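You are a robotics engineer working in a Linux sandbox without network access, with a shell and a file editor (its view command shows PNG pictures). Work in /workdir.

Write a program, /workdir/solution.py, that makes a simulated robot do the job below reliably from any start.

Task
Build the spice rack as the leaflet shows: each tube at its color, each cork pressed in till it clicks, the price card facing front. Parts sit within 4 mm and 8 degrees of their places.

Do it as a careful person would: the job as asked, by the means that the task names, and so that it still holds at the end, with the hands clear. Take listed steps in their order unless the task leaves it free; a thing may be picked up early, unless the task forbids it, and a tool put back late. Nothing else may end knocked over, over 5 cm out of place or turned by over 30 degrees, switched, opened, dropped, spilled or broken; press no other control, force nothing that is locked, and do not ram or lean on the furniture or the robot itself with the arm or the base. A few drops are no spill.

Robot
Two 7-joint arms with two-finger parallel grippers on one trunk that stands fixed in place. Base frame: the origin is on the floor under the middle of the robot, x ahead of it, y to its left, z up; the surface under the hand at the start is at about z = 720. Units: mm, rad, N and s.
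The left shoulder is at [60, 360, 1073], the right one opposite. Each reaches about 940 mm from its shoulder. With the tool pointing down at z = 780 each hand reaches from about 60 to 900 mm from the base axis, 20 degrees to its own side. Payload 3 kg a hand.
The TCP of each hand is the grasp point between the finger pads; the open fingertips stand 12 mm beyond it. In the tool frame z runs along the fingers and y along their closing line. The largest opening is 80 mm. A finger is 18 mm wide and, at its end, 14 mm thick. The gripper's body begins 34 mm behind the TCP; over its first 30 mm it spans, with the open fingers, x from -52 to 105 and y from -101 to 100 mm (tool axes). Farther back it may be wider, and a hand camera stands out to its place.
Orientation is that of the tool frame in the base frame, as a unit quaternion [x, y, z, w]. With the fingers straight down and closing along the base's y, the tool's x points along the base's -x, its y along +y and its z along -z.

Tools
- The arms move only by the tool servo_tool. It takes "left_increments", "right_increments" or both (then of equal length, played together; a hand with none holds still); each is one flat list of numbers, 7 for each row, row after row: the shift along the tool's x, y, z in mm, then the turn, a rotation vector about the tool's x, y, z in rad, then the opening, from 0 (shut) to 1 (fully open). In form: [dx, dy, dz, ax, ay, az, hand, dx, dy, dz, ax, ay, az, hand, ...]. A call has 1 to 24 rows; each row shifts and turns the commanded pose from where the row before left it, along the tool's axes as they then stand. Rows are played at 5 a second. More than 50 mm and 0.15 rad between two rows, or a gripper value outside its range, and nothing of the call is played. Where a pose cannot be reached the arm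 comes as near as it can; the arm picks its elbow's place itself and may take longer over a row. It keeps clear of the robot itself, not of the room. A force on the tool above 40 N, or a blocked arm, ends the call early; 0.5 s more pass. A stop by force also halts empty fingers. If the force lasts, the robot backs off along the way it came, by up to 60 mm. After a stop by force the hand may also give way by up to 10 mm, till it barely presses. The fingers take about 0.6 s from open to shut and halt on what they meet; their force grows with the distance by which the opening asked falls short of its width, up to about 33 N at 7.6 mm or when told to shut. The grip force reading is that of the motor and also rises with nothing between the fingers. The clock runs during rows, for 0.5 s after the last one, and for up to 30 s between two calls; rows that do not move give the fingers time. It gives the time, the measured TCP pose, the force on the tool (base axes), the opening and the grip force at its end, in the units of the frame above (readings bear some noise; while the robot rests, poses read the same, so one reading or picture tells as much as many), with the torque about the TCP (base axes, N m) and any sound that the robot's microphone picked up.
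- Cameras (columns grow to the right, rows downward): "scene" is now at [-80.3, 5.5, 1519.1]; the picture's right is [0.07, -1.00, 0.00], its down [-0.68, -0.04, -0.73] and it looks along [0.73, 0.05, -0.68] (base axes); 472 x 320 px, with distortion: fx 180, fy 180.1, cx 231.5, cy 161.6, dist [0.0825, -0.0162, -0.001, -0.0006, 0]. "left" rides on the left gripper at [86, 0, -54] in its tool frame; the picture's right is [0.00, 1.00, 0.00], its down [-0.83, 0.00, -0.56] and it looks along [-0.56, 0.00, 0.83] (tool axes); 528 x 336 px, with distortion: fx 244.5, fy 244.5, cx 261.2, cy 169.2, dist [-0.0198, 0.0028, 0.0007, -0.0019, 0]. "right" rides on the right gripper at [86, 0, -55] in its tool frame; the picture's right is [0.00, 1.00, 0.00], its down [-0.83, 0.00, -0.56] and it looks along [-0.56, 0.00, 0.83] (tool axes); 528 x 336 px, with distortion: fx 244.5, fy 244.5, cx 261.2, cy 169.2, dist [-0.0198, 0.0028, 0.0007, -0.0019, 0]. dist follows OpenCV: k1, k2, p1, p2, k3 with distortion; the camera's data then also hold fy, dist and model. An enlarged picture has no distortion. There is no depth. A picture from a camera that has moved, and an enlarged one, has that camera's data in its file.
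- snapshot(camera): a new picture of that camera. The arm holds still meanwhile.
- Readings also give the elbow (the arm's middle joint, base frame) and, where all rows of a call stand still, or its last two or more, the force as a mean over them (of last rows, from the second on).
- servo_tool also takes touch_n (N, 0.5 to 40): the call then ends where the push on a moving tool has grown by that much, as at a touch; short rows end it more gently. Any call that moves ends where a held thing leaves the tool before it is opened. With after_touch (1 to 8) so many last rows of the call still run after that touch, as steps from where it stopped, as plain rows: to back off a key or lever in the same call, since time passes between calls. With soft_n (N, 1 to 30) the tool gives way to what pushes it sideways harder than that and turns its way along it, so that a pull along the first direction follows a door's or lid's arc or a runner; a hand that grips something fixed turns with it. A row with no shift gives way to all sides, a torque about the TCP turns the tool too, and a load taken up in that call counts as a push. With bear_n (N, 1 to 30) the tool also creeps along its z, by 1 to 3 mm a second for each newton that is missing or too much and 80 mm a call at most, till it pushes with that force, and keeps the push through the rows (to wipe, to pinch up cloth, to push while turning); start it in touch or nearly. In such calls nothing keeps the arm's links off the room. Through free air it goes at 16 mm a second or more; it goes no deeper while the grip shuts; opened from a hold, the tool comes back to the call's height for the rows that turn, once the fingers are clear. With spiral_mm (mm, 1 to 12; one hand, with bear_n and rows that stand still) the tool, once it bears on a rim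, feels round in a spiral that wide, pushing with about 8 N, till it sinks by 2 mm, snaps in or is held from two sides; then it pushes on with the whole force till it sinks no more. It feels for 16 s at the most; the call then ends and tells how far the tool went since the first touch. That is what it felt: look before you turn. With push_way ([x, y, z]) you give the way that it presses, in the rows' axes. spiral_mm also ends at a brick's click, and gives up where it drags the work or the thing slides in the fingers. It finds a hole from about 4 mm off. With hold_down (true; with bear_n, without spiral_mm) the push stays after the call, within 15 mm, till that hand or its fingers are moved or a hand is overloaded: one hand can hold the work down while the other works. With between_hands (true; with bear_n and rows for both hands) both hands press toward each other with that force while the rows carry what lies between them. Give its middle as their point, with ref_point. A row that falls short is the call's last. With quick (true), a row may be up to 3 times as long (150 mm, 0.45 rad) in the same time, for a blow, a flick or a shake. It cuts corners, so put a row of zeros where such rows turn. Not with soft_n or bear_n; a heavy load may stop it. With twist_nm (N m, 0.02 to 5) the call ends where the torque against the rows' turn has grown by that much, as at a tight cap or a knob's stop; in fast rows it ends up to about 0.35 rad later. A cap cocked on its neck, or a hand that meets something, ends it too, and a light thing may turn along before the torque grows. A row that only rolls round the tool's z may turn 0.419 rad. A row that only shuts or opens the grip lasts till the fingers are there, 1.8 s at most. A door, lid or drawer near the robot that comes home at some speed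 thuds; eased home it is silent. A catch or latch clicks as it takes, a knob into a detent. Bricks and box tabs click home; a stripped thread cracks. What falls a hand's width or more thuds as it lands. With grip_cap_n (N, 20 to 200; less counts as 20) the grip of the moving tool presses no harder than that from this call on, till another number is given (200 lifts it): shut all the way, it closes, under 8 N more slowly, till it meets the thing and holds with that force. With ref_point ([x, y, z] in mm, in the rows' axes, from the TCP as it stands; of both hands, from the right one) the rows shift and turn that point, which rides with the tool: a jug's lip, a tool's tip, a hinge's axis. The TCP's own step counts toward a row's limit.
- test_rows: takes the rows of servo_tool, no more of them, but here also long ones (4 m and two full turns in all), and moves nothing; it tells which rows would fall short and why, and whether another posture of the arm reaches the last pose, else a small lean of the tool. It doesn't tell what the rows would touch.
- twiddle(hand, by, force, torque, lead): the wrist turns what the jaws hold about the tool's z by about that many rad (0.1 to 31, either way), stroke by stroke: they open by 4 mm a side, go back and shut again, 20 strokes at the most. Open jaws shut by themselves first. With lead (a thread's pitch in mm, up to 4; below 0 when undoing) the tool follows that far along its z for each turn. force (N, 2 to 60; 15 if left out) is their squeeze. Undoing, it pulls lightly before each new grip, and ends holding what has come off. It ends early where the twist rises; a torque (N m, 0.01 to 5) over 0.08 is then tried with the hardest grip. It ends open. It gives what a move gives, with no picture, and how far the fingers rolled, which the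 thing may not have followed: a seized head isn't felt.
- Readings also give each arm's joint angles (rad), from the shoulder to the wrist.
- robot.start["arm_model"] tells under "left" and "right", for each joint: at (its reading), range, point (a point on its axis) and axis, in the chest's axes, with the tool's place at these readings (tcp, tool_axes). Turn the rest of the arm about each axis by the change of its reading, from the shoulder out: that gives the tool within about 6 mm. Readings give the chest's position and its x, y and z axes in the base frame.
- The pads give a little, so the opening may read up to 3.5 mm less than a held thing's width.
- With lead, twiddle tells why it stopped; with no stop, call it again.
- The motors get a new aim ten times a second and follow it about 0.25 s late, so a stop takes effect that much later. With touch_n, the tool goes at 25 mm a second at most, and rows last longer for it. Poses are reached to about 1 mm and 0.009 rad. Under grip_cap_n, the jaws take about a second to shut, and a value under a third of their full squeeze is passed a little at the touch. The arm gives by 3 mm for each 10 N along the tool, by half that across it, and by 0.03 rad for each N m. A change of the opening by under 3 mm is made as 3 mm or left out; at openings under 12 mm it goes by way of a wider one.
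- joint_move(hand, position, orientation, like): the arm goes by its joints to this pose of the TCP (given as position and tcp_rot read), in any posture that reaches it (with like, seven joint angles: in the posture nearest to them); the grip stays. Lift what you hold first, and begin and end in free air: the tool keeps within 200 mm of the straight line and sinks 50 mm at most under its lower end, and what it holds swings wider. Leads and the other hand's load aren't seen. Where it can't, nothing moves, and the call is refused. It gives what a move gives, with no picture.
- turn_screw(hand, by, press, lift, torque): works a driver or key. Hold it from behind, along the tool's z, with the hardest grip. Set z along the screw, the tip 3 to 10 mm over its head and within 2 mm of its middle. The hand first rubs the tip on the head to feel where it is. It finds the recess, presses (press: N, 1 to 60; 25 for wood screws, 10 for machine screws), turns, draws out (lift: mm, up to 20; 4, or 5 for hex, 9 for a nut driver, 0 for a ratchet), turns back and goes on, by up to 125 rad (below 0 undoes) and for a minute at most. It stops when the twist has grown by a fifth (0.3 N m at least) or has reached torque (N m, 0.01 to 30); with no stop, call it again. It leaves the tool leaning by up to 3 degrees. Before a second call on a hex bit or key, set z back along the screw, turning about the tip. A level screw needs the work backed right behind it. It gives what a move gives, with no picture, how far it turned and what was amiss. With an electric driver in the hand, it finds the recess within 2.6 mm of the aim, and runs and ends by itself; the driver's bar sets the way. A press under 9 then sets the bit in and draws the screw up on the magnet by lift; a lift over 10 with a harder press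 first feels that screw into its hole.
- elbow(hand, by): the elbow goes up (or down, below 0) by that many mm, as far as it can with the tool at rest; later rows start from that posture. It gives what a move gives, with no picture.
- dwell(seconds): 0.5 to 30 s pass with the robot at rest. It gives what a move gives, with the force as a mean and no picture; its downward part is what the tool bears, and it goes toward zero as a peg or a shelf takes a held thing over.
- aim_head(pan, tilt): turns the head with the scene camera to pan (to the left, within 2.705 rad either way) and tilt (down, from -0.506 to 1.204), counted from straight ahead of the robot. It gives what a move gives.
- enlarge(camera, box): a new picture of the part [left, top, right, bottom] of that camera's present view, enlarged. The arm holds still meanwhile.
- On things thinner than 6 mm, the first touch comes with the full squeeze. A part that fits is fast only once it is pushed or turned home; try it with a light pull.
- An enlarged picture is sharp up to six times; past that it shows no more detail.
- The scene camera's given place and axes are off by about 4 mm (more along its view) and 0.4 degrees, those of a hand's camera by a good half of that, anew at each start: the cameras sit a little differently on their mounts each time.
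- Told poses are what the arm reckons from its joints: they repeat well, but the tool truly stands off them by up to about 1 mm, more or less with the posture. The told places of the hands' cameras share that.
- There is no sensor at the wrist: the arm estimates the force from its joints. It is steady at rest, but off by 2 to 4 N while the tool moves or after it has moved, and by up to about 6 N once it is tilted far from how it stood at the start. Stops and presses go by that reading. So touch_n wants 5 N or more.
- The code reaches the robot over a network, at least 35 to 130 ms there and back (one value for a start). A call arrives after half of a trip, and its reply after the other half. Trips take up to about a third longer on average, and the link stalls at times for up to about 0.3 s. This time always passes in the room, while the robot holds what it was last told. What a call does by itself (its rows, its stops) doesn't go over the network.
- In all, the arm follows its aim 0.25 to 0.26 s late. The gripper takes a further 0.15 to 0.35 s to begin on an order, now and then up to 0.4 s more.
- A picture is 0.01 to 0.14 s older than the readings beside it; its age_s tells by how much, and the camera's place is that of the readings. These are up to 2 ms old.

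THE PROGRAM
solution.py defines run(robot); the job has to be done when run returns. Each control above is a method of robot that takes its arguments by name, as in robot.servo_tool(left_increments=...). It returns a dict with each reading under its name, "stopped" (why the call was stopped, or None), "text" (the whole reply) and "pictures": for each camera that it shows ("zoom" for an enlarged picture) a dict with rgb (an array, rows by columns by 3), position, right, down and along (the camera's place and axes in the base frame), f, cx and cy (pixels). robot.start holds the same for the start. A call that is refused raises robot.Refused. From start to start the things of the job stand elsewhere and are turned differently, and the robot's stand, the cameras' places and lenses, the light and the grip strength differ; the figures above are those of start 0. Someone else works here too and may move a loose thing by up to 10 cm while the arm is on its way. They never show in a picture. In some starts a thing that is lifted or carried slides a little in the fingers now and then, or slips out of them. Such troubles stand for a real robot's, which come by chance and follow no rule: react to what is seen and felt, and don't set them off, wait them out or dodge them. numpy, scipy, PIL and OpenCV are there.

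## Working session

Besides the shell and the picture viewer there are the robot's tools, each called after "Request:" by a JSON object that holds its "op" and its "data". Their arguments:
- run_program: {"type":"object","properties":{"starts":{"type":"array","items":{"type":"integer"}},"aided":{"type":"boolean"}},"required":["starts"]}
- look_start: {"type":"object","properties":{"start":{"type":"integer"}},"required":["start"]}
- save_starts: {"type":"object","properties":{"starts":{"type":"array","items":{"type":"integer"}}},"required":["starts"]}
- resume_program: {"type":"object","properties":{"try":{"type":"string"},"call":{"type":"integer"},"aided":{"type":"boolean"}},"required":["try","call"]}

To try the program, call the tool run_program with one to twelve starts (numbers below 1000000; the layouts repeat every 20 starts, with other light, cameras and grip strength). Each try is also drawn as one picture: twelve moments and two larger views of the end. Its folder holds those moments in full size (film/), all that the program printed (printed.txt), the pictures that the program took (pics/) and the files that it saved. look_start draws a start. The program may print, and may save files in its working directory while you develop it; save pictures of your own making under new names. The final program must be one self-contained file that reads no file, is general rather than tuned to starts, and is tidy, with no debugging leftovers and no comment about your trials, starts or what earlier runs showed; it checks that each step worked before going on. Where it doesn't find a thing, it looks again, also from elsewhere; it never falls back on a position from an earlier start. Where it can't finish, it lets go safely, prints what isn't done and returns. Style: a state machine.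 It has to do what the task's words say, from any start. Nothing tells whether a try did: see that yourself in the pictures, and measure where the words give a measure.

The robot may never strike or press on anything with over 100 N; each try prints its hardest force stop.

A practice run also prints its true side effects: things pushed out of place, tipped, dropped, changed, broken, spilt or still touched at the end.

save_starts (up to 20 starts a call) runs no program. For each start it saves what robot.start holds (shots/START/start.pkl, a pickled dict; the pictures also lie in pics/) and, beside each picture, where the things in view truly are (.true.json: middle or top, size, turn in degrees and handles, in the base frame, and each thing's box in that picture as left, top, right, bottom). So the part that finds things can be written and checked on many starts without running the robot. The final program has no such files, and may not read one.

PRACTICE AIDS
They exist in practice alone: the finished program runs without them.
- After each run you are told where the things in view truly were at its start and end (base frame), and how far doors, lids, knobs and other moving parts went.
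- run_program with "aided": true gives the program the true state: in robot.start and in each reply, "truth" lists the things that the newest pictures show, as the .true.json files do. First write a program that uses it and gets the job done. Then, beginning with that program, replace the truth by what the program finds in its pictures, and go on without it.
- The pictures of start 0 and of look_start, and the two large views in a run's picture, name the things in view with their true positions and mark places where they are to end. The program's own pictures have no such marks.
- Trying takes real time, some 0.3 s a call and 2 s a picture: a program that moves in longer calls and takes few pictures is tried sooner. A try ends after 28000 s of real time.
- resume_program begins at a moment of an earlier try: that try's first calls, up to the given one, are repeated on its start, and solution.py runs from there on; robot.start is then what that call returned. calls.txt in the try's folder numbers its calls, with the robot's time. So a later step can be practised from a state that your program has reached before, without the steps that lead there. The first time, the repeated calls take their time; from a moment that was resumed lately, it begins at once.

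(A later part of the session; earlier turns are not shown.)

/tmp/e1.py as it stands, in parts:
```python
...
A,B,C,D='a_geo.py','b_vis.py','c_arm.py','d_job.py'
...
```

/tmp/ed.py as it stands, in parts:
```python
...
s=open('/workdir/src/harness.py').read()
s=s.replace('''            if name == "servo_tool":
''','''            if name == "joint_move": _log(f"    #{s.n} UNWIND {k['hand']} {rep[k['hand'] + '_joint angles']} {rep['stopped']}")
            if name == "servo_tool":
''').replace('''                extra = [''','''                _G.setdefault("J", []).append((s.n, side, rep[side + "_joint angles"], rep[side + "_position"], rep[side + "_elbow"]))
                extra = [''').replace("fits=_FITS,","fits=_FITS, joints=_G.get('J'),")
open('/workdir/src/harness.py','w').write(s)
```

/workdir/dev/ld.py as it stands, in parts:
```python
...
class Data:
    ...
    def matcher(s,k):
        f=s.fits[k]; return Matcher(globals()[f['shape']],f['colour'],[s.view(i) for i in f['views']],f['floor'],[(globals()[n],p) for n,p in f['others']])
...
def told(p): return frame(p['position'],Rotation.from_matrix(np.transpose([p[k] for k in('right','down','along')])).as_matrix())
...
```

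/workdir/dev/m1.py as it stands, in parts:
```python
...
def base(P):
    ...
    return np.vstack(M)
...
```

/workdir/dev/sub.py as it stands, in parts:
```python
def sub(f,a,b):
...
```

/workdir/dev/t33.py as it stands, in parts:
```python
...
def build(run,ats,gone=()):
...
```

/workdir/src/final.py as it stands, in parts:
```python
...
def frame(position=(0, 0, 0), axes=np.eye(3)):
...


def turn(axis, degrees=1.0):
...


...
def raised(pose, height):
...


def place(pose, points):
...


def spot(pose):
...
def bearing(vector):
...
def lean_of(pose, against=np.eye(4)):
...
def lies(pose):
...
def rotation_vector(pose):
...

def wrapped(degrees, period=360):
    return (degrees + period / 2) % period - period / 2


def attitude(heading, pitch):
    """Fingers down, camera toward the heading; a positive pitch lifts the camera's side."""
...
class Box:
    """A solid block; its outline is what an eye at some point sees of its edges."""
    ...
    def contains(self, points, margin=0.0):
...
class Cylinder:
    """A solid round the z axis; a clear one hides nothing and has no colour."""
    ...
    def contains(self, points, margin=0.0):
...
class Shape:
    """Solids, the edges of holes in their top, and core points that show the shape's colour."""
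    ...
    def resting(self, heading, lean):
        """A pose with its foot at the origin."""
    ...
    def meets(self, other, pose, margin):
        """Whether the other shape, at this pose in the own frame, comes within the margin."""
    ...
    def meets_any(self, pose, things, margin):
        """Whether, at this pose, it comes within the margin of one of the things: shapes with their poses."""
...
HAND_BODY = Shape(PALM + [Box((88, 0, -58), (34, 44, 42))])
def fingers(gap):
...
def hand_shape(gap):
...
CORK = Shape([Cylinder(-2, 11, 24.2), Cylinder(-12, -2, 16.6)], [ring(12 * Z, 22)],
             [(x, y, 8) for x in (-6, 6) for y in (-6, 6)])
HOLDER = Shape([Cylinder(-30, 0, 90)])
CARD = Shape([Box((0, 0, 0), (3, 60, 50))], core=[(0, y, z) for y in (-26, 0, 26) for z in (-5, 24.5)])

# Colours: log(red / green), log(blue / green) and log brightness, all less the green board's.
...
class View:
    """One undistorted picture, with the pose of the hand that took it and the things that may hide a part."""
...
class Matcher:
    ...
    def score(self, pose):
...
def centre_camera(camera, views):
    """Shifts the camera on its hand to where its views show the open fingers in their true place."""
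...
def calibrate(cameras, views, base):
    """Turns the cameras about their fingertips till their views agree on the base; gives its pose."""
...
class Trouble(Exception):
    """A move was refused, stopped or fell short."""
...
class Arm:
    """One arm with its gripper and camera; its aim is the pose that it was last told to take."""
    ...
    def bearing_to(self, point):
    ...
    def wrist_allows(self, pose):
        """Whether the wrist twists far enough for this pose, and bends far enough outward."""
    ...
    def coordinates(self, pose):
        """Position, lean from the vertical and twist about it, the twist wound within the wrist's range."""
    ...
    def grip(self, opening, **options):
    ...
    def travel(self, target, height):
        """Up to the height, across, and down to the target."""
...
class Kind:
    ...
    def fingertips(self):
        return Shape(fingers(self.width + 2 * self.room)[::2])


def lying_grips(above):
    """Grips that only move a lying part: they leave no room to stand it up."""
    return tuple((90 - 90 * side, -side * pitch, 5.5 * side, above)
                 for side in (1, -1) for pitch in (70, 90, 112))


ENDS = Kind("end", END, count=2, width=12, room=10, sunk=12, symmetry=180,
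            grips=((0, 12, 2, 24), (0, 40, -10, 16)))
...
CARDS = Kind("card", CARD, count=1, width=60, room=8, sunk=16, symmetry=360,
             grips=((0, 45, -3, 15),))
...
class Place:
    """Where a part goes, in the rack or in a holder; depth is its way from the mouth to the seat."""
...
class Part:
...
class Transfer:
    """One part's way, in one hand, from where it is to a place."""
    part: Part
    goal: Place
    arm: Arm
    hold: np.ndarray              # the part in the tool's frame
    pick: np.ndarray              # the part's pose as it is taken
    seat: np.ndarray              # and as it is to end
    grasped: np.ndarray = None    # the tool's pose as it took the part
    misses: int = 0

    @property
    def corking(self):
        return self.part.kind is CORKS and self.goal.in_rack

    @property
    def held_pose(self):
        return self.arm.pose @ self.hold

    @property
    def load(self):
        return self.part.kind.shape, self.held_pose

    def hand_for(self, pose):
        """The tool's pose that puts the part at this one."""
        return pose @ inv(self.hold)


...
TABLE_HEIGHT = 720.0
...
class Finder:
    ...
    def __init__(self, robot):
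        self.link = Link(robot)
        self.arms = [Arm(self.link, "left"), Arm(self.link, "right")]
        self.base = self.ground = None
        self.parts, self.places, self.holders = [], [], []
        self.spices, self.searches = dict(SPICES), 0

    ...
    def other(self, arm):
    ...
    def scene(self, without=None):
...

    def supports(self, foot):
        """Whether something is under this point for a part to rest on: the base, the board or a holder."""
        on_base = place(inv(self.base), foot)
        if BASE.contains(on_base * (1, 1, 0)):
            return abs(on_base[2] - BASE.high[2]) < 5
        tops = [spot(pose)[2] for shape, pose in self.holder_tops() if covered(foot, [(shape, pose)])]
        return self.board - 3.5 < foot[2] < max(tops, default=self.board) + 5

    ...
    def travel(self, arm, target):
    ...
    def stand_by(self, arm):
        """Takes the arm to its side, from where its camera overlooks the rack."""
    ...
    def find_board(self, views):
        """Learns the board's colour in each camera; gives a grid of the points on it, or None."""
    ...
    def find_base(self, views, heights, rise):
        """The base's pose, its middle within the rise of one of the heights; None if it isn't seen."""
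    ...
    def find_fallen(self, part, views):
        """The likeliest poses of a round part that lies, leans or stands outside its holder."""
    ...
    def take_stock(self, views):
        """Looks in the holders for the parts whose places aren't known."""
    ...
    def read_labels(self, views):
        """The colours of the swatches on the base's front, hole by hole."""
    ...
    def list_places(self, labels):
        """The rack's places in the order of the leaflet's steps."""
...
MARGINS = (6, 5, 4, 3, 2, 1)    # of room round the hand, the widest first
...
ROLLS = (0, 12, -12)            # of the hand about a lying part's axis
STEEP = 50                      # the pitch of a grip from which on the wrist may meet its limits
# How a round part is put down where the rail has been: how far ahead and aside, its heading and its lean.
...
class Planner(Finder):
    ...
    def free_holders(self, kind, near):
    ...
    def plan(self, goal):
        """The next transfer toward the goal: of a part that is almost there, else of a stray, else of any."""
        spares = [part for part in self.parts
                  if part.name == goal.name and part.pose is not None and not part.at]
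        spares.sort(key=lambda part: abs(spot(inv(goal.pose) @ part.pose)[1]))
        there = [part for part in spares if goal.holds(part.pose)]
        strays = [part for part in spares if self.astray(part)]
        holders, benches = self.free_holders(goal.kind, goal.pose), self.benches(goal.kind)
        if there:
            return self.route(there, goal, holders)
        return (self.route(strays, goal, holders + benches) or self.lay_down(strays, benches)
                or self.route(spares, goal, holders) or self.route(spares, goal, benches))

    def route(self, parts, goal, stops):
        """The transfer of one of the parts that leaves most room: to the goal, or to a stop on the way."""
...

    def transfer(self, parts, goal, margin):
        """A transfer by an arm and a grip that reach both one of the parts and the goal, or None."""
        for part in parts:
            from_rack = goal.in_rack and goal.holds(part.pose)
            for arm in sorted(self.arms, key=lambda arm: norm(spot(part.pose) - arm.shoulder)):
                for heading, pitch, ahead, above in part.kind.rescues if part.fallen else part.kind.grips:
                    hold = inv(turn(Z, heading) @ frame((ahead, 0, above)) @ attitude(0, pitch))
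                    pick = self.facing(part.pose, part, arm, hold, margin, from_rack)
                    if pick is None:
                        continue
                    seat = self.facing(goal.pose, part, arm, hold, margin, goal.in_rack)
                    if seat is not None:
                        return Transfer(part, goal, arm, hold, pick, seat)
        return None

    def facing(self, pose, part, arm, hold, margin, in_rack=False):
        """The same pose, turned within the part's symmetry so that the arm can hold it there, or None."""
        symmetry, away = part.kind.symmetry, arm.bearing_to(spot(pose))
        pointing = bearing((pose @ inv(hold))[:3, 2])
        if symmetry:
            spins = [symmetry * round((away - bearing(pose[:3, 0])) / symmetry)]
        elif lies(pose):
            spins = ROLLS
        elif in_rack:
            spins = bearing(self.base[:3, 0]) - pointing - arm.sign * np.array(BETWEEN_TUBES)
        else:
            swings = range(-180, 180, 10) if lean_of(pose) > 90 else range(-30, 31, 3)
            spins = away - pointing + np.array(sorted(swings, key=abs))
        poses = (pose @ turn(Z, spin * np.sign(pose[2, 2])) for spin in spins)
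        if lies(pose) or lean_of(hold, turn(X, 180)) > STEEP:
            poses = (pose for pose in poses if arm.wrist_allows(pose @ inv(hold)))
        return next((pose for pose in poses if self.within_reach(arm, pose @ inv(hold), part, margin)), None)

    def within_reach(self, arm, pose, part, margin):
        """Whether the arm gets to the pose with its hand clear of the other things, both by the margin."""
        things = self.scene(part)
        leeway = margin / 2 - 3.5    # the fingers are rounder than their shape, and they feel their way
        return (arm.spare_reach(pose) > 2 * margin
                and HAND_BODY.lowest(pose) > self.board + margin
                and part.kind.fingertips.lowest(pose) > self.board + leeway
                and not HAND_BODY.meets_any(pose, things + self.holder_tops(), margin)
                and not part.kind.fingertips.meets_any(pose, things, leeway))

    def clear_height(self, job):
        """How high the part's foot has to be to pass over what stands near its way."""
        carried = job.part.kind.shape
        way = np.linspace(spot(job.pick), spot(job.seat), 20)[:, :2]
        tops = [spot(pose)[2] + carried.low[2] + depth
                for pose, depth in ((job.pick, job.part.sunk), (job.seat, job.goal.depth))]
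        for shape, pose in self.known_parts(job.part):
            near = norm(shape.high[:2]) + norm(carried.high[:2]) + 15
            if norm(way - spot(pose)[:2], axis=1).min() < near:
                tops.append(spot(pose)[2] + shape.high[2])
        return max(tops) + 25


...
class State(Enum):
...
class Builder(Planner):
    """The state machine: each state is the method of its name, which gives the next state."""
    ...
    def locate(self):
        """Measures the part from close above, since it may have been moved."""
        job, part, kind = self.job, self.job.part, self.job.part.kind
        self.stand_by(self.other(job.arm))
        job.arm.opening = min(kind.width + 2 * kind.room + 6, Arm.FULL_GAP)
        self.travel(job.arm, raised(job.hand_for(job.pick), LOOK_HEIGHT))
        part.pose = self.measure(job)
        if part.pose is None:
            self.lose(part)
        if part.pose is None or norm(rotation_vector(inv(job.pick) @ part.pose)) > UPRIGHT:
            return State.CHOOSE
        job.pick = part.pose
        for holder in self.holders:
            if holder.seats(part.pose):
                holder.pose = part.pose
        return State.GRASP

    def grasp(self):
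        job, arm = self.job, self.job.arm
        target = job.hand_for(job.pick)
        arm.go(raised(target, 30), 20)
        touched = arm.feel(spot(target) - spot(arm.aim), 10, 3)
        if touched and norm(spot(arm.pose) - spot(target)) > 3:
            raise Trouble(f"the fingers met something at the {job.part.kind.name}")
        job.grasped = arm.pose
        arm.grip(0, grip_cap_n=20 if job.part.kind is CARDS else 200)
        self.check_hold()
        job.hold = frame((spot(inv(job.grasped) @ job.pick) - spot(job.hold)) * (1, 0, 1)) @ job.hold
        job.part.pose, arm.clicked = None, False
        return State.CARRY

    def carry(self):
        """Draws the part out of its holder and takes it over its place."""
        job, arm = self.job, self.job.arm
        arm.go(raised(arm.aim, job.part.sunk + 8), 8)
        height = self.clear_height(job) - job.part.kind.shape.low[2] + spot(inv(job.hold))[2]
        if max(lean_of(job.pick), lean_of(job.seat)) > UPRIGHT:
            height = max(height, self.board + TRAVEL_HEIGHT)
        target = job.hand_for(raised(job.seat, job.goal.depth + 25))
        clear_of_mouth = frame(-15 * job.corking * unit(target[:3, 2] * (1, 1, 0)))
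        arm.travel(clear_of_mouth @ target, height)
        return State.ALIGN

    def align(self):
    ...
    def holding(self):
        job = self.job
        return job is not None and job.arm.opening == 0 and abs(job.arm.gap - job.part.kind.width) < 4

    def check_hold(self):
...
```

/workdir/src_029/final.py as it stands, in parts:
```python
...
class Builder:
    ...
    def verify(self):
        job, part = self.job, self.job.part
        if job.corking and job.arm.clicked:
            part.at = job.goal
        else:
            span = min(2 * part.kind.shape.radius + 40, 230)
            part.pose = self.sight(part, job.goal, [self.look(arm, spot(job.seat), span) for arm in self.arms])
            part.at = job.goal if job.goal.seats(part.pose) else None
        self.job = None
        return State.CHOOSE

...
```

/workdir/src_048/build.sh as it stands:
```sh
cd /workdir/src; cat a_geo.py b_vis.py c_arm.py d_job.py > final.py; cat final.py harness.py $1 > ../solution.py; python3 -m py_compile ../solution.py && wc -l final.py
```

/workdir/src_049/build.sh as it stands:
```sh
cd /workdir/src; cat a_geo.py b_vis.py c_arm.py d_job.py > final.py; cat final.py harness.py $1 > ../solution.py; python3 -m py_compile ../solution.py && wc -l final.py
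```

View /tmp/m2.png

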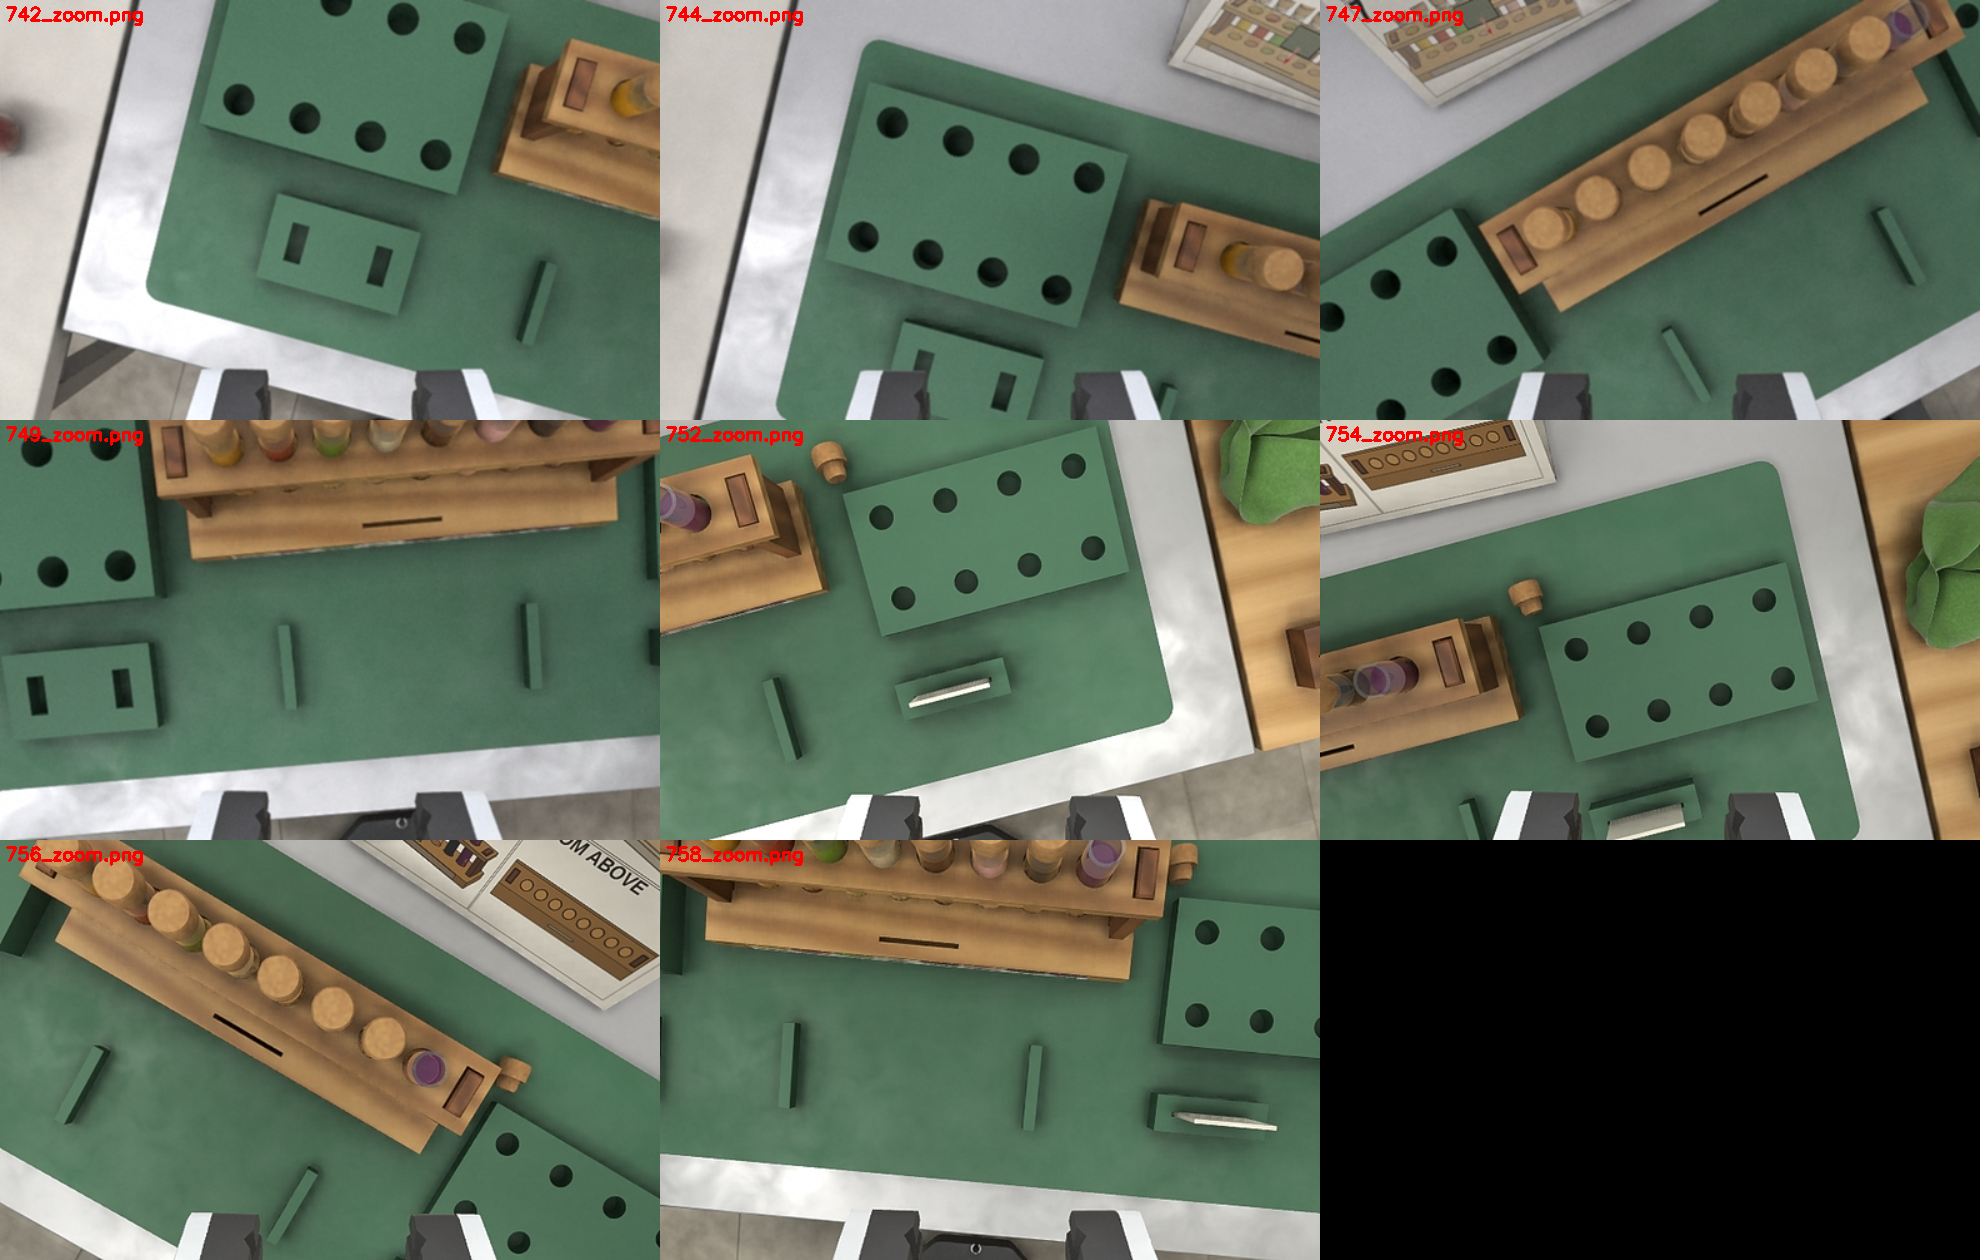

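```bash
cd /workdir && cat src/x_res2.py && sed -n 1,105p src/harness.py | cut -c1-220; cat runs/051_start128/pics/754_zoom.json; grep -n "stop\|left the" runs/051_start128/calls.txt | head
```

```text
import json as _js, re as _re
_C = _js.load(open("/workdir/res.json"))
def _rebuild(robot):
    b = _resumed(robot); _G["b"] = b
    d = _pk.load(open(f"/workdir/runs/{_C['run']}/data.pkl", "rb"))
    for a in b.arms: a.camera.mount, a.camera.board = d["cams"][a.side]
    text = open(f"/workdir/runs/{_C['run']}/log.txt").read()
    m = _re.search(r"base \(array\(\[(.*?)\]\), \[(.*?)\]", text)
    b.base = frame([float(v) for v in m[1].split(",")]) @ turn([float(v) for v in m[2].split(",")])
    b.places = b.list_places(list(SPICES)); b.parts = [Part(e.name, e.kind) for e in b.places]
    b.ground = np.array([(x, y, 0) for x in np.arange(610, 935, 4.) for y in np.arange(-375, 515, 4.)])
    rows = _re.findall(r"  part \w+ \[(.*?)\] \[(.*?)\]", text)
    for i, (p, goal, (xyz, rot)) in enumerate(zip(b.parts, b.places, rows)):
        home = frame([float(v) for v in xyz.split()]) @ turn([float(v) for v in rot.split()])
        b.holders.append(Place(p.kind.name, p.kind, home, p.kind.sunk, False))
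        if i < _C["done"]: p.pose, p.at, p.sunk = goal.pose, goal, goal.depth
        elif not (_C.get("search") and p.kind is b.places[_C["done"]].kind): p.pose, p.sunk = home, p.kind.sunk
    b.in_doubt = bool(_C.get("search"))
    for a in b.arms: a.opening = round(a.gap)
    return b
_align = Builder.align
def _align2(self):
    job, done = self.job, 20 - len(self.open_places())
    for i, (n, xyz, heading, lean) in enumerate(_C.get("drops", [])):
        if n == done and not _G.get(("drop", i)):
            _G["drop", i] = 1; _log("  INJECT drop", xyz, heading, lean)
            self.travel(job.arm, frame(xyz) @ turn(Z, heading) @ turn(Y, lean) @ inv(job.hold))
            job.arm.grip(70); raise Trouble("lost")
    return _align(self)
Builder.align = _align2
_choose = Builder.choose
def _choose2(self):
    if 20 - len(self.open_places()) >= _C.get("until", 99): return State.FINISH
    return _choose(self)
Builder.choose = _choose2
def run(robot):
    b = _rebuild(robot)
    b.survey = lambda: State.CHOOSE
    try: b.run()
    except Exception: print(_tb.format_exc()[-120:]); _log(_tb.format_exc())
    _log("end", b.link.readings["clock"], "calls", b.link.robot.n)
    _pk.dump(dict(pics=_PICS, fits=_FITS, joints=_G.get('J'), cams={a.side: (a.camera.mount, a.camera.board) for a in b.arms}, base=b.base), open("data.pkl", "wb"))
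_press = Builder.press
def _press2(self):
    done = 20 - len(self.open_places())
    if done in _C.get("soft", []) and not _G.get(("soft", done)):
        _G["soft", done] = 1; _log("  INJECT no press"); return State.RELEASE
    return _press(self)
Builder.press = _press2


# ======== practice harness (not part of the final program)
import pickle as _pk, time as _tm, traceback as _tb
np.set_printoptions(precision=1, suppress=True, linewidth=220)
_LOG = open("log.txt", "w"); _PICS = []; _G = {}
def _log(*a):
    print(*a, file=_LOG, flush=True)
def _truth(reply):
    t = reply.get("truth")
    if t is not None: _G["truth"] = t if not isinstance(t, dict) else t["things"]
def _near(name, p):
    name = {"end": "rack end"}.get(name, name)
    c = [t for t in _G.get("truth", []) if name in t["name"]]
    if not c: return None
    t = min(c, key=lambda t: norm(np.array(t["centre"]) - p))
    return t
def _tr(name, p):
    t = _near(name, p)
    return "" if t is None else f"true {t['centre']} yaw {t['yaw']} tilt {t['tilt']} err {p - np.array(t['centre'])}"
class _Spy:
    def __init__(s, r): s.r = r; s.start = r.start; s.Refused = r.Refused; s.n = 0
    def __getattr__(s, name):
        def call(**k):
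            rep = getattr(s.r, name)(**k); s.n += 1; _truth(rep)
            if name == "joint_move": _log(f"    #{s.n} UNWIND {k['hand']} {rep[k['hand'] + '_joint angles']} {rep['stopped']}")
            if name == "servo_tool":
                side = "left" if "left_increments" in k else "right"
                _G.setdefault("J", []).append((s.n, side, rep[side + "_joint angles"], rep[side + "_position"], rep[side + "_elbow"]))
                extra = [l[:200] for l in rep["text"].split("\n") if not l.startswith(("left", "right", "stops so far", "chest", "head", "clock", "truth"))]
                opts = {a: b for a, b in k.items() if "increments" not in a and a != "push_way"}
                if extra or opts:
                    _log(f"    #{s.n} t{rep['clock']:.0f} {side[0]} {opts} {rep[side + '_position']} F{rep[side + '_ft_force']} gap {rep[side + '_finger_gap']} {extra}")
            return rep
        return call
_look = Builder.look
def _look2(self, arm, *a, **k):
    pic = {}
    orig = self.link.picture
    def grab(*b):
        p = orig(*b); pic.update(p); return p
    self.link.picture = grab
    v = _look(self, arm, *a, **k); self.link.picture = orig
    v.index = len(_PICS)
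    pic["jpg"] = cv2.imencode(".png", np.asarray(pic.pop("rgb"))[..., ::-1])[1]
    pic.update(side=arm.side, trim=arm.trim, hands=[(e.gap, e.pose) for e in self.arms], truth=_G.get("truth"), state=_G.get("state"))
    _PICS.append(pic)
    return v
Builder.look = _look2
_FITS = []
_fit = Matcher.fit
def _fit2(self, pose, spans, slack, basis=None, **k):
    t = _tm.time(); f = _fit(self, pose, spans, slack, basis, **k)
    shape = [n for n in ("BASE", "RAIL", "END", "TUBE", "CORK", "CARD", "FINGERTIPS") if globals()[n] is self.shape][0]
    names = {id(globals()[n]): n for n in ("BASE", "RAIL", "END", "TUBE", "CORK", "CARD")}
    job = _G["b"].job
    name = job.part.name if job else "none"
    _FITS.append(dict(state=_G.get("state"), shape=shape, name=name, colour=self.colour, views=[v.index for v in self.views], floor=self.floor, others=[(names[id(s)], p) for s, p in self.others],
                      pose=pose, spans=spans, slack=slack, basis=basis, k=k, out=f.pose, score=f.score, truth=_near(name, spot(f.pose))))
    d = inv(pose if basis is None else basis) @ f.pose @ inv(pose) @ (pose if basis is None else basis)
    _log(f"  fit{len(_FITS) - 1} {shape} v{[v.index for v in self.views]} s={f.score:.2f}/{self.share(f.pose):.2f} at {spot(f.pose)} d {spot(d)} {rotation_vector(d)} {_tr(name, spot(f.pose))} {_tm.time() - t:.1f}s")
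    return f
Matcher.fit = _fit2
def _wrap(name):
    f = getattr(Builder, name)
    def g(self):
        _G["state"] = name; _G["b"] = self
        j = self.job
        if name in ("locate",): _log(f"== {j.part.name} {j.arm.side} -> {spot(j.seat)} from {spot(j.pick)} grip {angle_between(-Z, j.hold[:3, 2]):.0f} call {self.link.robot.n} t{self.link.readings['clock']:.0f}")
        try: r = f(self)
        except Trouble as e:
            _log("  TROUBLE", name, e, "call", self.link.robot.n); raise
        if name == "survey":
            _log("base", None if self.base is None else (spot(self.base), np.round(rotation_vector(self.base), 2).tolist()), [np.round(spot(a.camera.mount), 1).tolist() for a in self.arms])
            for p in self.parts: _log("  part", p.name, *(["MISSING"] if p.pose is None else [spot(p.pose), rotation_vector(p.pose)]))
            _log("  places", [(p.name, round(spot(p.pose)[1])) for p in self.places])
        if name in ("insert", "press"): _log(f"  {name} -> {r.name} short {self.short_of_seat():.1f} clicked {j.arm.clicked} {_tr(j.part.name, spot(j.arm.pose @ j.hold))}")
        if name == "align": _log(f"  hold {spot(j.hold)} pitch {angle_between(-Z, j.hold[:3, 2]):.1f} -> {r.name}")
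        if name == "tamp": _log(f"  tamp clicked {j.arm.clicked}")
        if name == "verify": _log(f"  verify {'OK' if j.part.at or (not j.goal.in_rack and j.goal.seats(j.part.pose)) else 'BAD'}")
        if name == "search":
            for p in self.parts:
                if p.pose is None or not (p.at or any(h.seats(p.pose) for h in self.holders)): _log("  STRAY", p.name, *(["MISSING"] if p.pose is None else [spot(p.pose), f"lean {lean_of(p.pose):.0f} head {bearing(p.pose
        if name in ("search", "recover", "inspect", "put_back"): _log(f"  {name} -> {r and r.name} call {self.link.robot.n}")
        return r
    setattr(Builder, name, g)
for _s in State: _wrap(_s.name.lower())
_shift = Builder.find_rack
def _shift2(self, views):
    old = self.base; _shift(self, views)
    _log(f"  RACK moved {norm(spot(old) - spot(self.base)):.1f} to {spot(self.base)} {_tr('base', spot(self.base))}")
Builder.find_rack = _shift2
def run(robot):
    b = Builder(_Spy(robot))
    try: b.run()
    except Exception: print(_tb.format_exc()[-120:]); _log(_tb.format_exc())
    import resource; _log("memory", resource.getrusage(resource.RUSAGE_SELF).ru_maxrss // 1024)
    _log("end", b.link.readings["clock"], "calls", b.link.robot.n)
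    _pk.dump(dict(pics=_PICS, fits=_FITS, joints=_G.get('J'), cams={a.side: (a.camera.mount, a.camera.board) for a in b.arms}, base=b.base), open("data.pkl", "wb"))
def _resumed(robot):
    s = _Spy(robot); saved = _pk.load(open("/workdir/shots/1000/start.pkl", "rb"))
    s.start = {**saved, **robot.start, "pictures": {h: robot.snapshot(camera=h)["pictures"][h] for h in ("left", "right")}}
    b = Builder(s)
    for a in b.arms: a.first_joints = saved[a.side + "_joint angles"]
    return b
{"position": [810.8, -215.6, 1091.5], "right": [-0.2549, -0.967, 0.0021], "down": [-0.9643, 0.2544, 0.0731], "along": [-0.0712, 0.0166, -0.9974], "f": 343.6, "cx": 262.1, "cy": 192.4, "age_s": 0.047}
```

View /tmp/end051.png

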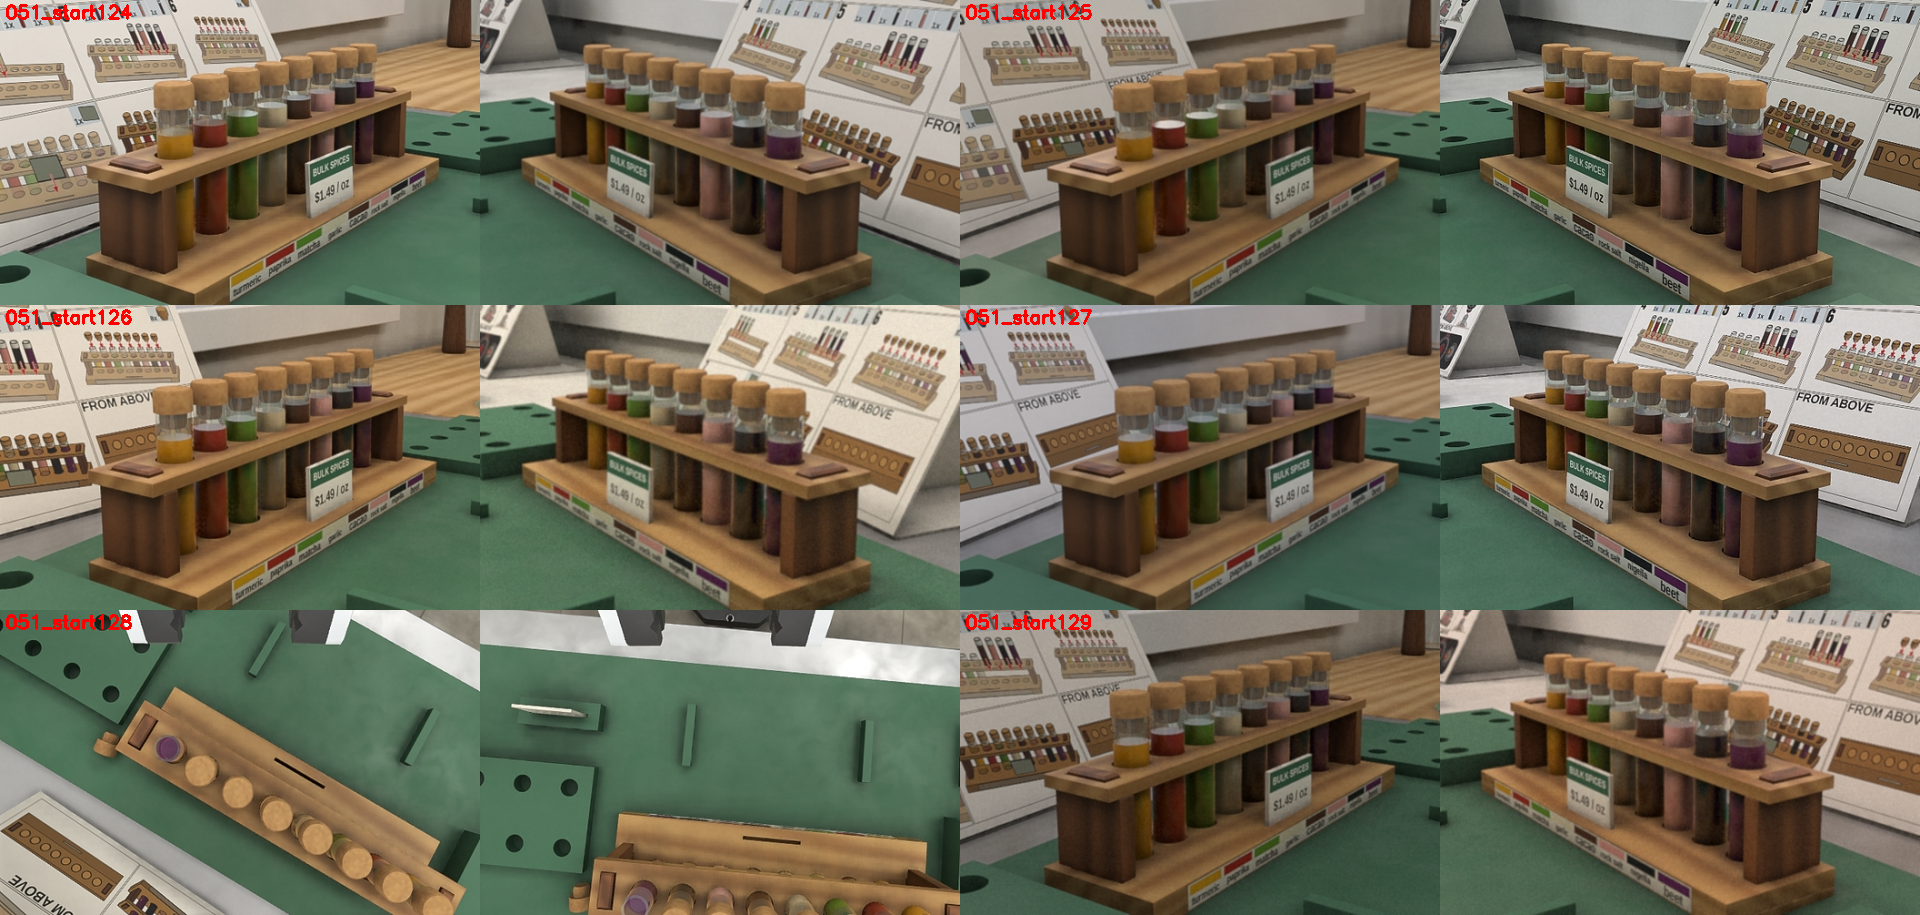

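Request:
{"op": "save_starts", "data": {"starts": [128]}}

```text
shots/128: start.pkl, pics/000_scene.true.json, pics/000_right.true.json, pics/000_left.true.json
```

```bash
cd /workdir && cat > dev/t43.py <<'EOF'
# rebuild cams/base/holders of a plain run from its pictures -> data.pkl, log.txt ; replay the last search
exec(open('dev/ld.py').read())
import json
run,start=sys.argv[1],sys.argv[2]; d=f'/workdir/runs/{run}'
class R: pass
r=R(); r.start=pickle.load(open(f'shots/{start}/start.pkl','rb')); b=Builder(r)
told0={a.side:a.camera.mount.copy() for a in b.arms}
files=sorted(glob.glob(d+'/pics/*zoom.json'))
def view(f,side):
    p=json.load(open(f)); p['rgb']=cv2.imread(f[:-4]+'png')[...,::-1]; a=b.arms[side=='right']
    hand=told(p)@inv(told0[side]); return View(p,a.camera,hand,[(hand_shape(80),hand)])
S=['left','right']*3+['left']*4+['right']*4
v=[view(f,s) for f,s in zip(files,S)]
b.ground=b.find_board(v[:2]); b.base=b.find_base(v[:2],TABLE_HEIGHT+np.array([0,18,36]),12)
centre_camera(b.arms[0].camera,v[6:10]); centre_camera(b.arms[1].camera,v[10:14])
b.base=calibrate([a.camera for a in b.arms],v[2:],b.base)
b.places=b.list_places(b.read_labels(v[2:4])); b.parts=[Part(e.name,e.kind) for e in b.places]
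b.shows_print=lambda p:True
b.take_stock(v[6:])
with open(d+'/log.txt','w') as L:
    print("base",(np.round(spot(b.base),1),np.round(rotation_vector(b.base),2).tolist()),file=L)
    for p in b.parts: print("  part",p.name,spot(p.pose),rotation_vector(p.pose),file=L)
pickle.dump(dict(pics=[],fits=[],cams={a.side:(a.camera.mount,a.camera.board) for a in b.arms},base=b.base),open(d+'/data.pkl','wb'))
print(open(d+'/log.txt').read()[:200])
for p,g in list(zip(b.parts,b.places))[:18]: p.pose,p.at=g.pose,g
part=b.parts[18]; part.pose=None
for k in (0,1):
    vs=[view(f,s) for f,s in zip(files[len(files)-8*k-8:],S[6:])]
    for p in b.find_fallen(part,vs): print(k,spot(p),f"lean {lean_of(p):.0f} head {bearing(p[:3,2]):.0f} {b.matcher(part,vs).score(p):.2f}")
EOF
sleep 5; python3 dev/t43.py 051_start128 128; grep -n "" runs/051_start128/calls.txt | sed -n 440,500p | awk '{printf "%s %s %s | ", $1,$2,$4}'
```

```text
base (array([810.6,  69.9, 737.6]), [-0.03, 0.02, 0.09])
  part end [669.77 304.25 765.55] [0.   0.   1.32]
  part end [669.91 373.96 765.55] [ 0.    0.   -1.29]
  part rail [675.84  69.83 744.56] [0.
0 [ 860.37 -127.71  740.5 ] lean 87 head 6 0.62
0 [ 864.03 -128.    741.21] lean 180 head 180 0.34
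0 [ 860.22 -127.72  740.59] lean 87 head 7 0.63
0 [ 860.31 -127.72  740.63] lean 87 head 6 0.62
0 [ 863.63 -127.97  740.55] lean 57 head 174 0.39
0 [ 860.23 -127.74  740.68] lean 87 head 7 0.62
1 [ 860.49 -127.99  740.7 ] lean 88 head 7 0.55
1 [ 860.03 -127.98  740.61] lean 90 head 9 0.55
440:440 706.6 servo_tool | 441:441 708.1 servo_tool | 442:442 709.7 servo_tool | 443:443 712.4 servo_tool | 444:444 713.6 servo_tool | 445:445 713.6 enlarge | 446:446 714.0 enlarge | 447:447 714.0 enlarge | 448:448 717.4 servo_tool | 449:449 719.6 servo_tool | 450:450 722.4 servo_tool | 451:451 723.5 servo_tool | 452:452 725.3 servo_tool | 453:453 726.4 servo_tool | 454:454 729.4 servo_tool | 455:455 730.9 servo_tool | 456:456 731.0 enlarge | 457:457 732.5 servo_tool | 458:458 735.0 servo_tool | 459:459 736.4 servo_tool | 460:460 737.9 servo_tool | 461:461 739.5 servo_tool | 462:462 742.4 servo_tool | 463:463 743.5 servo_tool | 464:464 743.6 enlarge | 465:465 744.0 enlarge | 466:466 744.0 enlarge | 467:467 747.8 servo_tool | 468:468 748.5 servo_tool | 469:469 749.2 servo_tool | 470:470 750.0 servo_tool | 471:471 752.2 servo_tool | 472:472 755.2 servo_tool | 473:473 756.6 servo_tool | 474:474 758.3 servo_tool | 475:475 759.5 servo_tool | 476:476 762.4 servo_tool | 477:477 764.0 servo_tool | 478:478 764.0 enlarge | 479:479 765.6 servo_tool | 480:480 768.1 servo_tool | 481:481 769.5 servo_tool | 482:482 771.0 servo_tool | 483:483 772.6 servo_tool | 484:484 774.3 servo_tool | 485:485 775.6 servo_tool | 486:486 777.3 servo_tool | 487:487 782.7 servo_tool | 488:488 783.4 servo_tool | 489:489 788.6 servo_tool | 490:490 788.6 enlarge | 491:491 790.2 servo_tool | 492:492 790.2 enlarge | 493:493 793.0 servo_tool | 494:494 793.0 enlarge | 495:495 795.0 servo_tool | 496:496 795.0 enlarge | 497:497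 800.4 servo_tool | 498:498 805.5 servo_tool | 499:499 805.6 enlarge | 500:500 807.1 servo_tool | 
```

```bash
cd /workdir && python3 - <<'EOF'
exec(open('dev/sub.py').read())
sub('a_geo.py',"""HOLDER = Shape([Cylinder(-30, 0, 90)])
""","""HOLDER = Shape([Cylinder(-30, 0, 90)])
SOCKET = Shape([Box((0, 0, -15), (50, 50, 30))])    # what surely is solid round a holder's hole
""")
sub('d_job.py',"""    misses: int = 0

    @property
    def corking""","""    misses: int = 0
    askew: bool = False           # whether the part may swing round as the fingers shut

    @property
    def corking""")
sub('d_job.py',"""        self.parts, self.places, self.holders = [], [], []
""","""        self.parts, self.places, self.holders, self.failed_grips = [], [], [], []
""")
sub('d_job.py',"""    def supports(self, foot):
""","""    def sockets(self):
        return [(SOCKET, frame(holder.mouth, self.base[:3, :3]))
                for holder in self.holders if holder.kind.leans]

    def supports(self, foot):
""")
sub('d_job.py',"""STEEP = 50 ""","""PINCH_PITCHES = (30, 15, 42, 0, -12)
STEEP = 50 """)
sub('d_job.py',"""                or self.route(spares, goal, holders) or self.route(spares, goal, benches))
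""","""                or self.route(spares, goal, holders) or self.route(spares, goal, benches)
                or self.pull_out(strays, benches))
""")
sub('d_job.py',"""    def transfer(self, parts, goal, margin):
""","""    def pull_out(self, parts, benches):
        \"\"\"A transfer of a hemmed-in part, pinched from whichever side is open, to a bench as it lies.\"\"\"
        for margin, part, arm in itertools.product(MARGINS[::2], parts, self.arms):
            for hand, bench in itertools.product(self.pinches(part, arm, margin), benches):
                foot, hold = bench.kind.shape.foot(bench.pose), inv(hand) @ part.pose
                spin = turn(Z, arm.bearing_to(foot) - bearing(hand[:3, 0]))
                seat = frame(foot) @ spin @ frame(-part.kind.shape.foot(part.pose)) @ part.pose
                if self.within_reach(arm, seat @ inv(hold), part, margin):
                    stop = Place(part.name, part.kind, seat, 0, in_rack=False)
                    return Transfer(part, stop, arm, hold, part.pose, seat, askew=True)
        return None

    def pinches(self, part, arm, margin):
        \"\"\"The poses, at any heading, to which the open fingers can come down on both sides of the part.\"\"\"
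        shape, away = part.kind.shape, arm.bearing_to(spot(part.pose))
        points = place(part.pose, np.outer((0, 0.6, -0.6), shape.high * Z))
        for point, swing, pitch in itertools.product(points, SWINGS, PINCH_PITCHES):
            hand = frame(point + 5.5 * Z) @ attitude(away + swing, pitch)
            if (arm.wrist_allows(hand) and not part.kind.open_hand.meets(shape, inv(hand) @ part.pose, 1)
                    and all(self.within_reach(arm, raised(hand, rise), part, margin) for rise in (0, 25, 50))):
                yield hand

    def transfer(self, parts, goal, margin):
""")
sub('d_job.py',"""            swings = range(-180, 180, 10) if lean_of(pose) > 90 else range(-30, 31, 3)
            spins = away - pointing + np.array(sorted(swings, key=abs))
""","""            swings = SWINGS if lean_of(pose) > 90 else sorted(range(-30, 31, 3), key=abs)
            spins = away - pointing + np.array(swings)
""")
sub('d_job.py',"""PINCH_PITCHES =""","""SWINGS = sorted(range(-180, 180, 10), key=abs)
PINCH_PITCHES =""")
sub('d_job.py',"""        return Shape(fingers(self.width + 2 * self.room)[::2])
""","""        return Shape(fingers(self.width + 2 * self.room)[::2])

    @property
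    def opening(self):
        return min(self.width + 2 * self.room + 6, Arm.FULL_GAP)

    @cached_property
    def open_hand(self):
        return Shape(fingers(self.opening) + HAND_BODY.solids)
""")
sub('d_job.py',"""        job, part, kind = self.job, self.job.part, self.job.part.kind
        self.stand_by(self.other(job.arm))
        job.arm.opening = min(kind.width + 2 * kind.room + 6, Arm.FULL_GAP)
""","""        job, part = self.job, self.job.part
        self.stand_by(self.other(job.arm))
        job.arm.opening = part.kind.opening
""")
sub('d_job.py',"""                and not part.kind.fingertips.meets_any(pose, things, leeway))
""","""                and not part.kind.fingertips.meets_any(pose, things + sockets, leeway)
                and not any(near(pose, failed, 10, 20) for failed in self.failed_grips))
""")
sub('d_job.py',"""        things = self.scene(part)
        leeway""","""        things, sockets = self.scene(part), self.sockets() if part.fallen else []
        leeway""")
sub('a_geo.py',"""def wrapped(""","""def near(pose, other, distance, degrees):
    error = inv(other) @ pose
    return norm(spot(error)) < distance and norm(rotation_vector(error)) < degrees


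def wrapped(""")
sub('d_job.py',"""            near = norm(shape.high[:2]) + norm(carried.high[:2]) + 15
            if norm(way - spot(pose)[:2], axis=1).min() < near:
""","""            reach = norm(shape.high[:2]) + norm(carried.high[:2]) + 15
            if norm(way - spot(pose)[:2], axis=1).min() < reach:
""")
sub('d_job.py',"""        if touched and norm(spot(arm.pose) - spot(target)) > 3:
            raise Trouble(f"the fingers met something at the {job.part.kind.name}")
        job.grasped = arm.pose
        arm.grip(0, grip_cap_n=20 if job.part.kind is CARDS else 200)
        self.check_hold()
""","""        job.grasped = arm.pose
        if not touched or norm(spot(arm.pose) - spot(target)) < (7 if job.askew else 3):
            arm.grip(0, grip_cap_n=20 if job.part.kind is CARDS else 200)
        if job.part.fallen and not self.holding():
            self.failed_grips.append(target)
        self.check_hold()
""")
sub('d_job.py',"""        arm.travel(clear_of_mouth @ target, height)
        return State.ALIGN
""","""        arm.travel(clear_of_mouth @ target, height)
        return State.INSERT if job.askew else State.ALIGN
""")
sub('d_job.py',"""        return job is not None and job.arm.opening == 0 and abs(job.arm.gap - job.part.kind.width) < 4
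""","""        return (job is not None and job.arm.opening == 0
                and abs(job.arm.gap - job.part.kind.width) < (10 if job.askew else 4))
""")
EOF
sh src/build.sh x_res.py; awk 'length>110{print FNR": "$0}' src/final.py
cat > dev/t44.py <<'EOF'
import sys; A=sys.argv[1:]; sys.argv=['x']
src=open('dev/t33.py').read().split("if __name__")[0]; exec(src)
n=int(A[0]); D,b=build('048_start53',range(n),[n])
part=b.parts[n]; part.strayed=True; goal=b.places[n]; shape=part.kind.shape
rng=np.random.default_rng(1); t=time.time()
def support(x,y):
    if 722<x<836 and -335<y<-131: return 12.7
    if 742<x<882 and 264<y<470: return 26
    return 0
blocks=[(Shape([Box((779,-233,b.board),(114,204,25))]),np.eye(4)),(Shape([Box((812,367,b.board),(140,206,51))]),np.eye(4)),(Shape([Box((672,340,b.board),(60,110,25))]),np.eye(4))]
for lean in eval(A[1]):
  rows=[]; c={}
  for x in range(*eval(A[2])):
    row=''
    for y in range(*eval(A[3])):
        pose=frame((x,y,b.board+support(x,y)+.6))@shape.resting(rng.uniform(0,360),lean)
        if shape.meets_any(pose,b.scene(part),1) or any(s.contains(place(pose,shape.edge_points)).any() for s,_ in blocks): row+=' '; continue
        part.pose=pose; part.sunk=0
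        holders, benches = b.free_holders(goal.kind, goal.pose), b.benches(goal.kind)
        j=b.transfer([part],goal,1) or next(filter(None,(b.transfer([part],s,1) for s in holders[:1]+benches)),None)
        k='.' if j else 'p' if b.pull_out([part],benches) else 'X'
        row+=k; c[k]=c.get(k,0)+1
    rows.append(f'{x} {row}')
  print('lean',lean,c,f'{time.time()-t:.0f}s'); print('\n'.join(rows),flush=True)
part.pose=frame((860.3,-127.8,b.board))@CORK.resting(187,90) if n==18 else None
if n==18:
    part.pose=raised(frame((860.3,-127.8,740.6))@turn(Z,187)@turn(Y,-88),0); j=b.plan(goal)
    print(j and (j.arm.side,j.askew,j.arm.coordinates(j.hand_for(j.pick)),j.arm.coordinates(j.hand_for(j.seat))))
EOF
(timeout 500 python3 dev/t44.py 18 "(90,62,0)" "(900,700,-20)" "(280,-340,-30)" > /tmp/a.txt 2>&1 &) ; timeout 500 python3 dev/t44.py 6 "(90,)" "(900,640,-25)" "(480,-200,-35)"; sleep 20; cat /tmp/a.txt
```

```text
1673 final.py
1304:                     and all(self.within_reach(arm, raised(hand, rise), part, margin) for rise in (0, 25, 50))):
lean 90 {'X': 25, '.': 41, 'p': 8} 36s
900         X X XXX XXXX
875   XX XX             
850   X  XX           X 
825    X.p              
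800  p.X                
775  p                  
750    pp        X X    
725 .     XX p  X..X.   
700        ....p......  
675 ..    .....p.....   
650 ..     ...........  
```

```bash
sleep 100; cat /tmp/a.txt
```

```text
lean 90 {'X': 37, 'p': 25, '.': 62} 75s
900 XXXXXXXXXXXXXXXXp..pp
880 .XXXXXXXXXXXXXXX.....
860 .            XXpp.p..
840 .            X       
820 .            Xp......
800 .            Xp......
780 .            X.......
760 .p           p.......
740  pppppp....ppp.......
720 pp.pp.....p..p       
lean 62 {'X': 33, 'p': 25, '.': 64} 136s
900 XXXXXXXXXXXXXXXppp.pp
880 .XXXXXXXXXXXXXXp.....
860 .            XXpppp.p
840 p            X       
820 .             .......
800 .             .......
780 .            X.......
760 .p           p.......
740  p.pppp...p..p.......
720 p...ppp.......       
```

```bash
cd /workdir && python3 - <<'EOF'
exec(open('dev/sub.py').read())
sub('d_job.py',"""                    and all(self.within_reach(arm, raised(hand, rise), part, margin) for rise in (0, 25, 50))):
""","""                    and all(self.within_reach(arm, raised(hand, up), part, margin) for up in (0, 25, 50))):
""")
EOF
echo '{"run":"051_start128","done":18,"search":true}' > res.json; sh src/build.sh x_res.py; cat /tmp/a.txt | tail -13
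```

```text
1673 final.py
740  p.pppp...p..p.......
720 p...ppp.......       
lean 0 {'.': 92, 'X': 37} 188s
900 .XXXXXXXXXXXXXX......
880 .XXXXXXXXXXXXXX......
860 .X           XX......
840 .X           X       
820 .X           X.......
800 .X           X.......
780 ..           ........
760 ..           ........
740  ....................
720 ..............       
```

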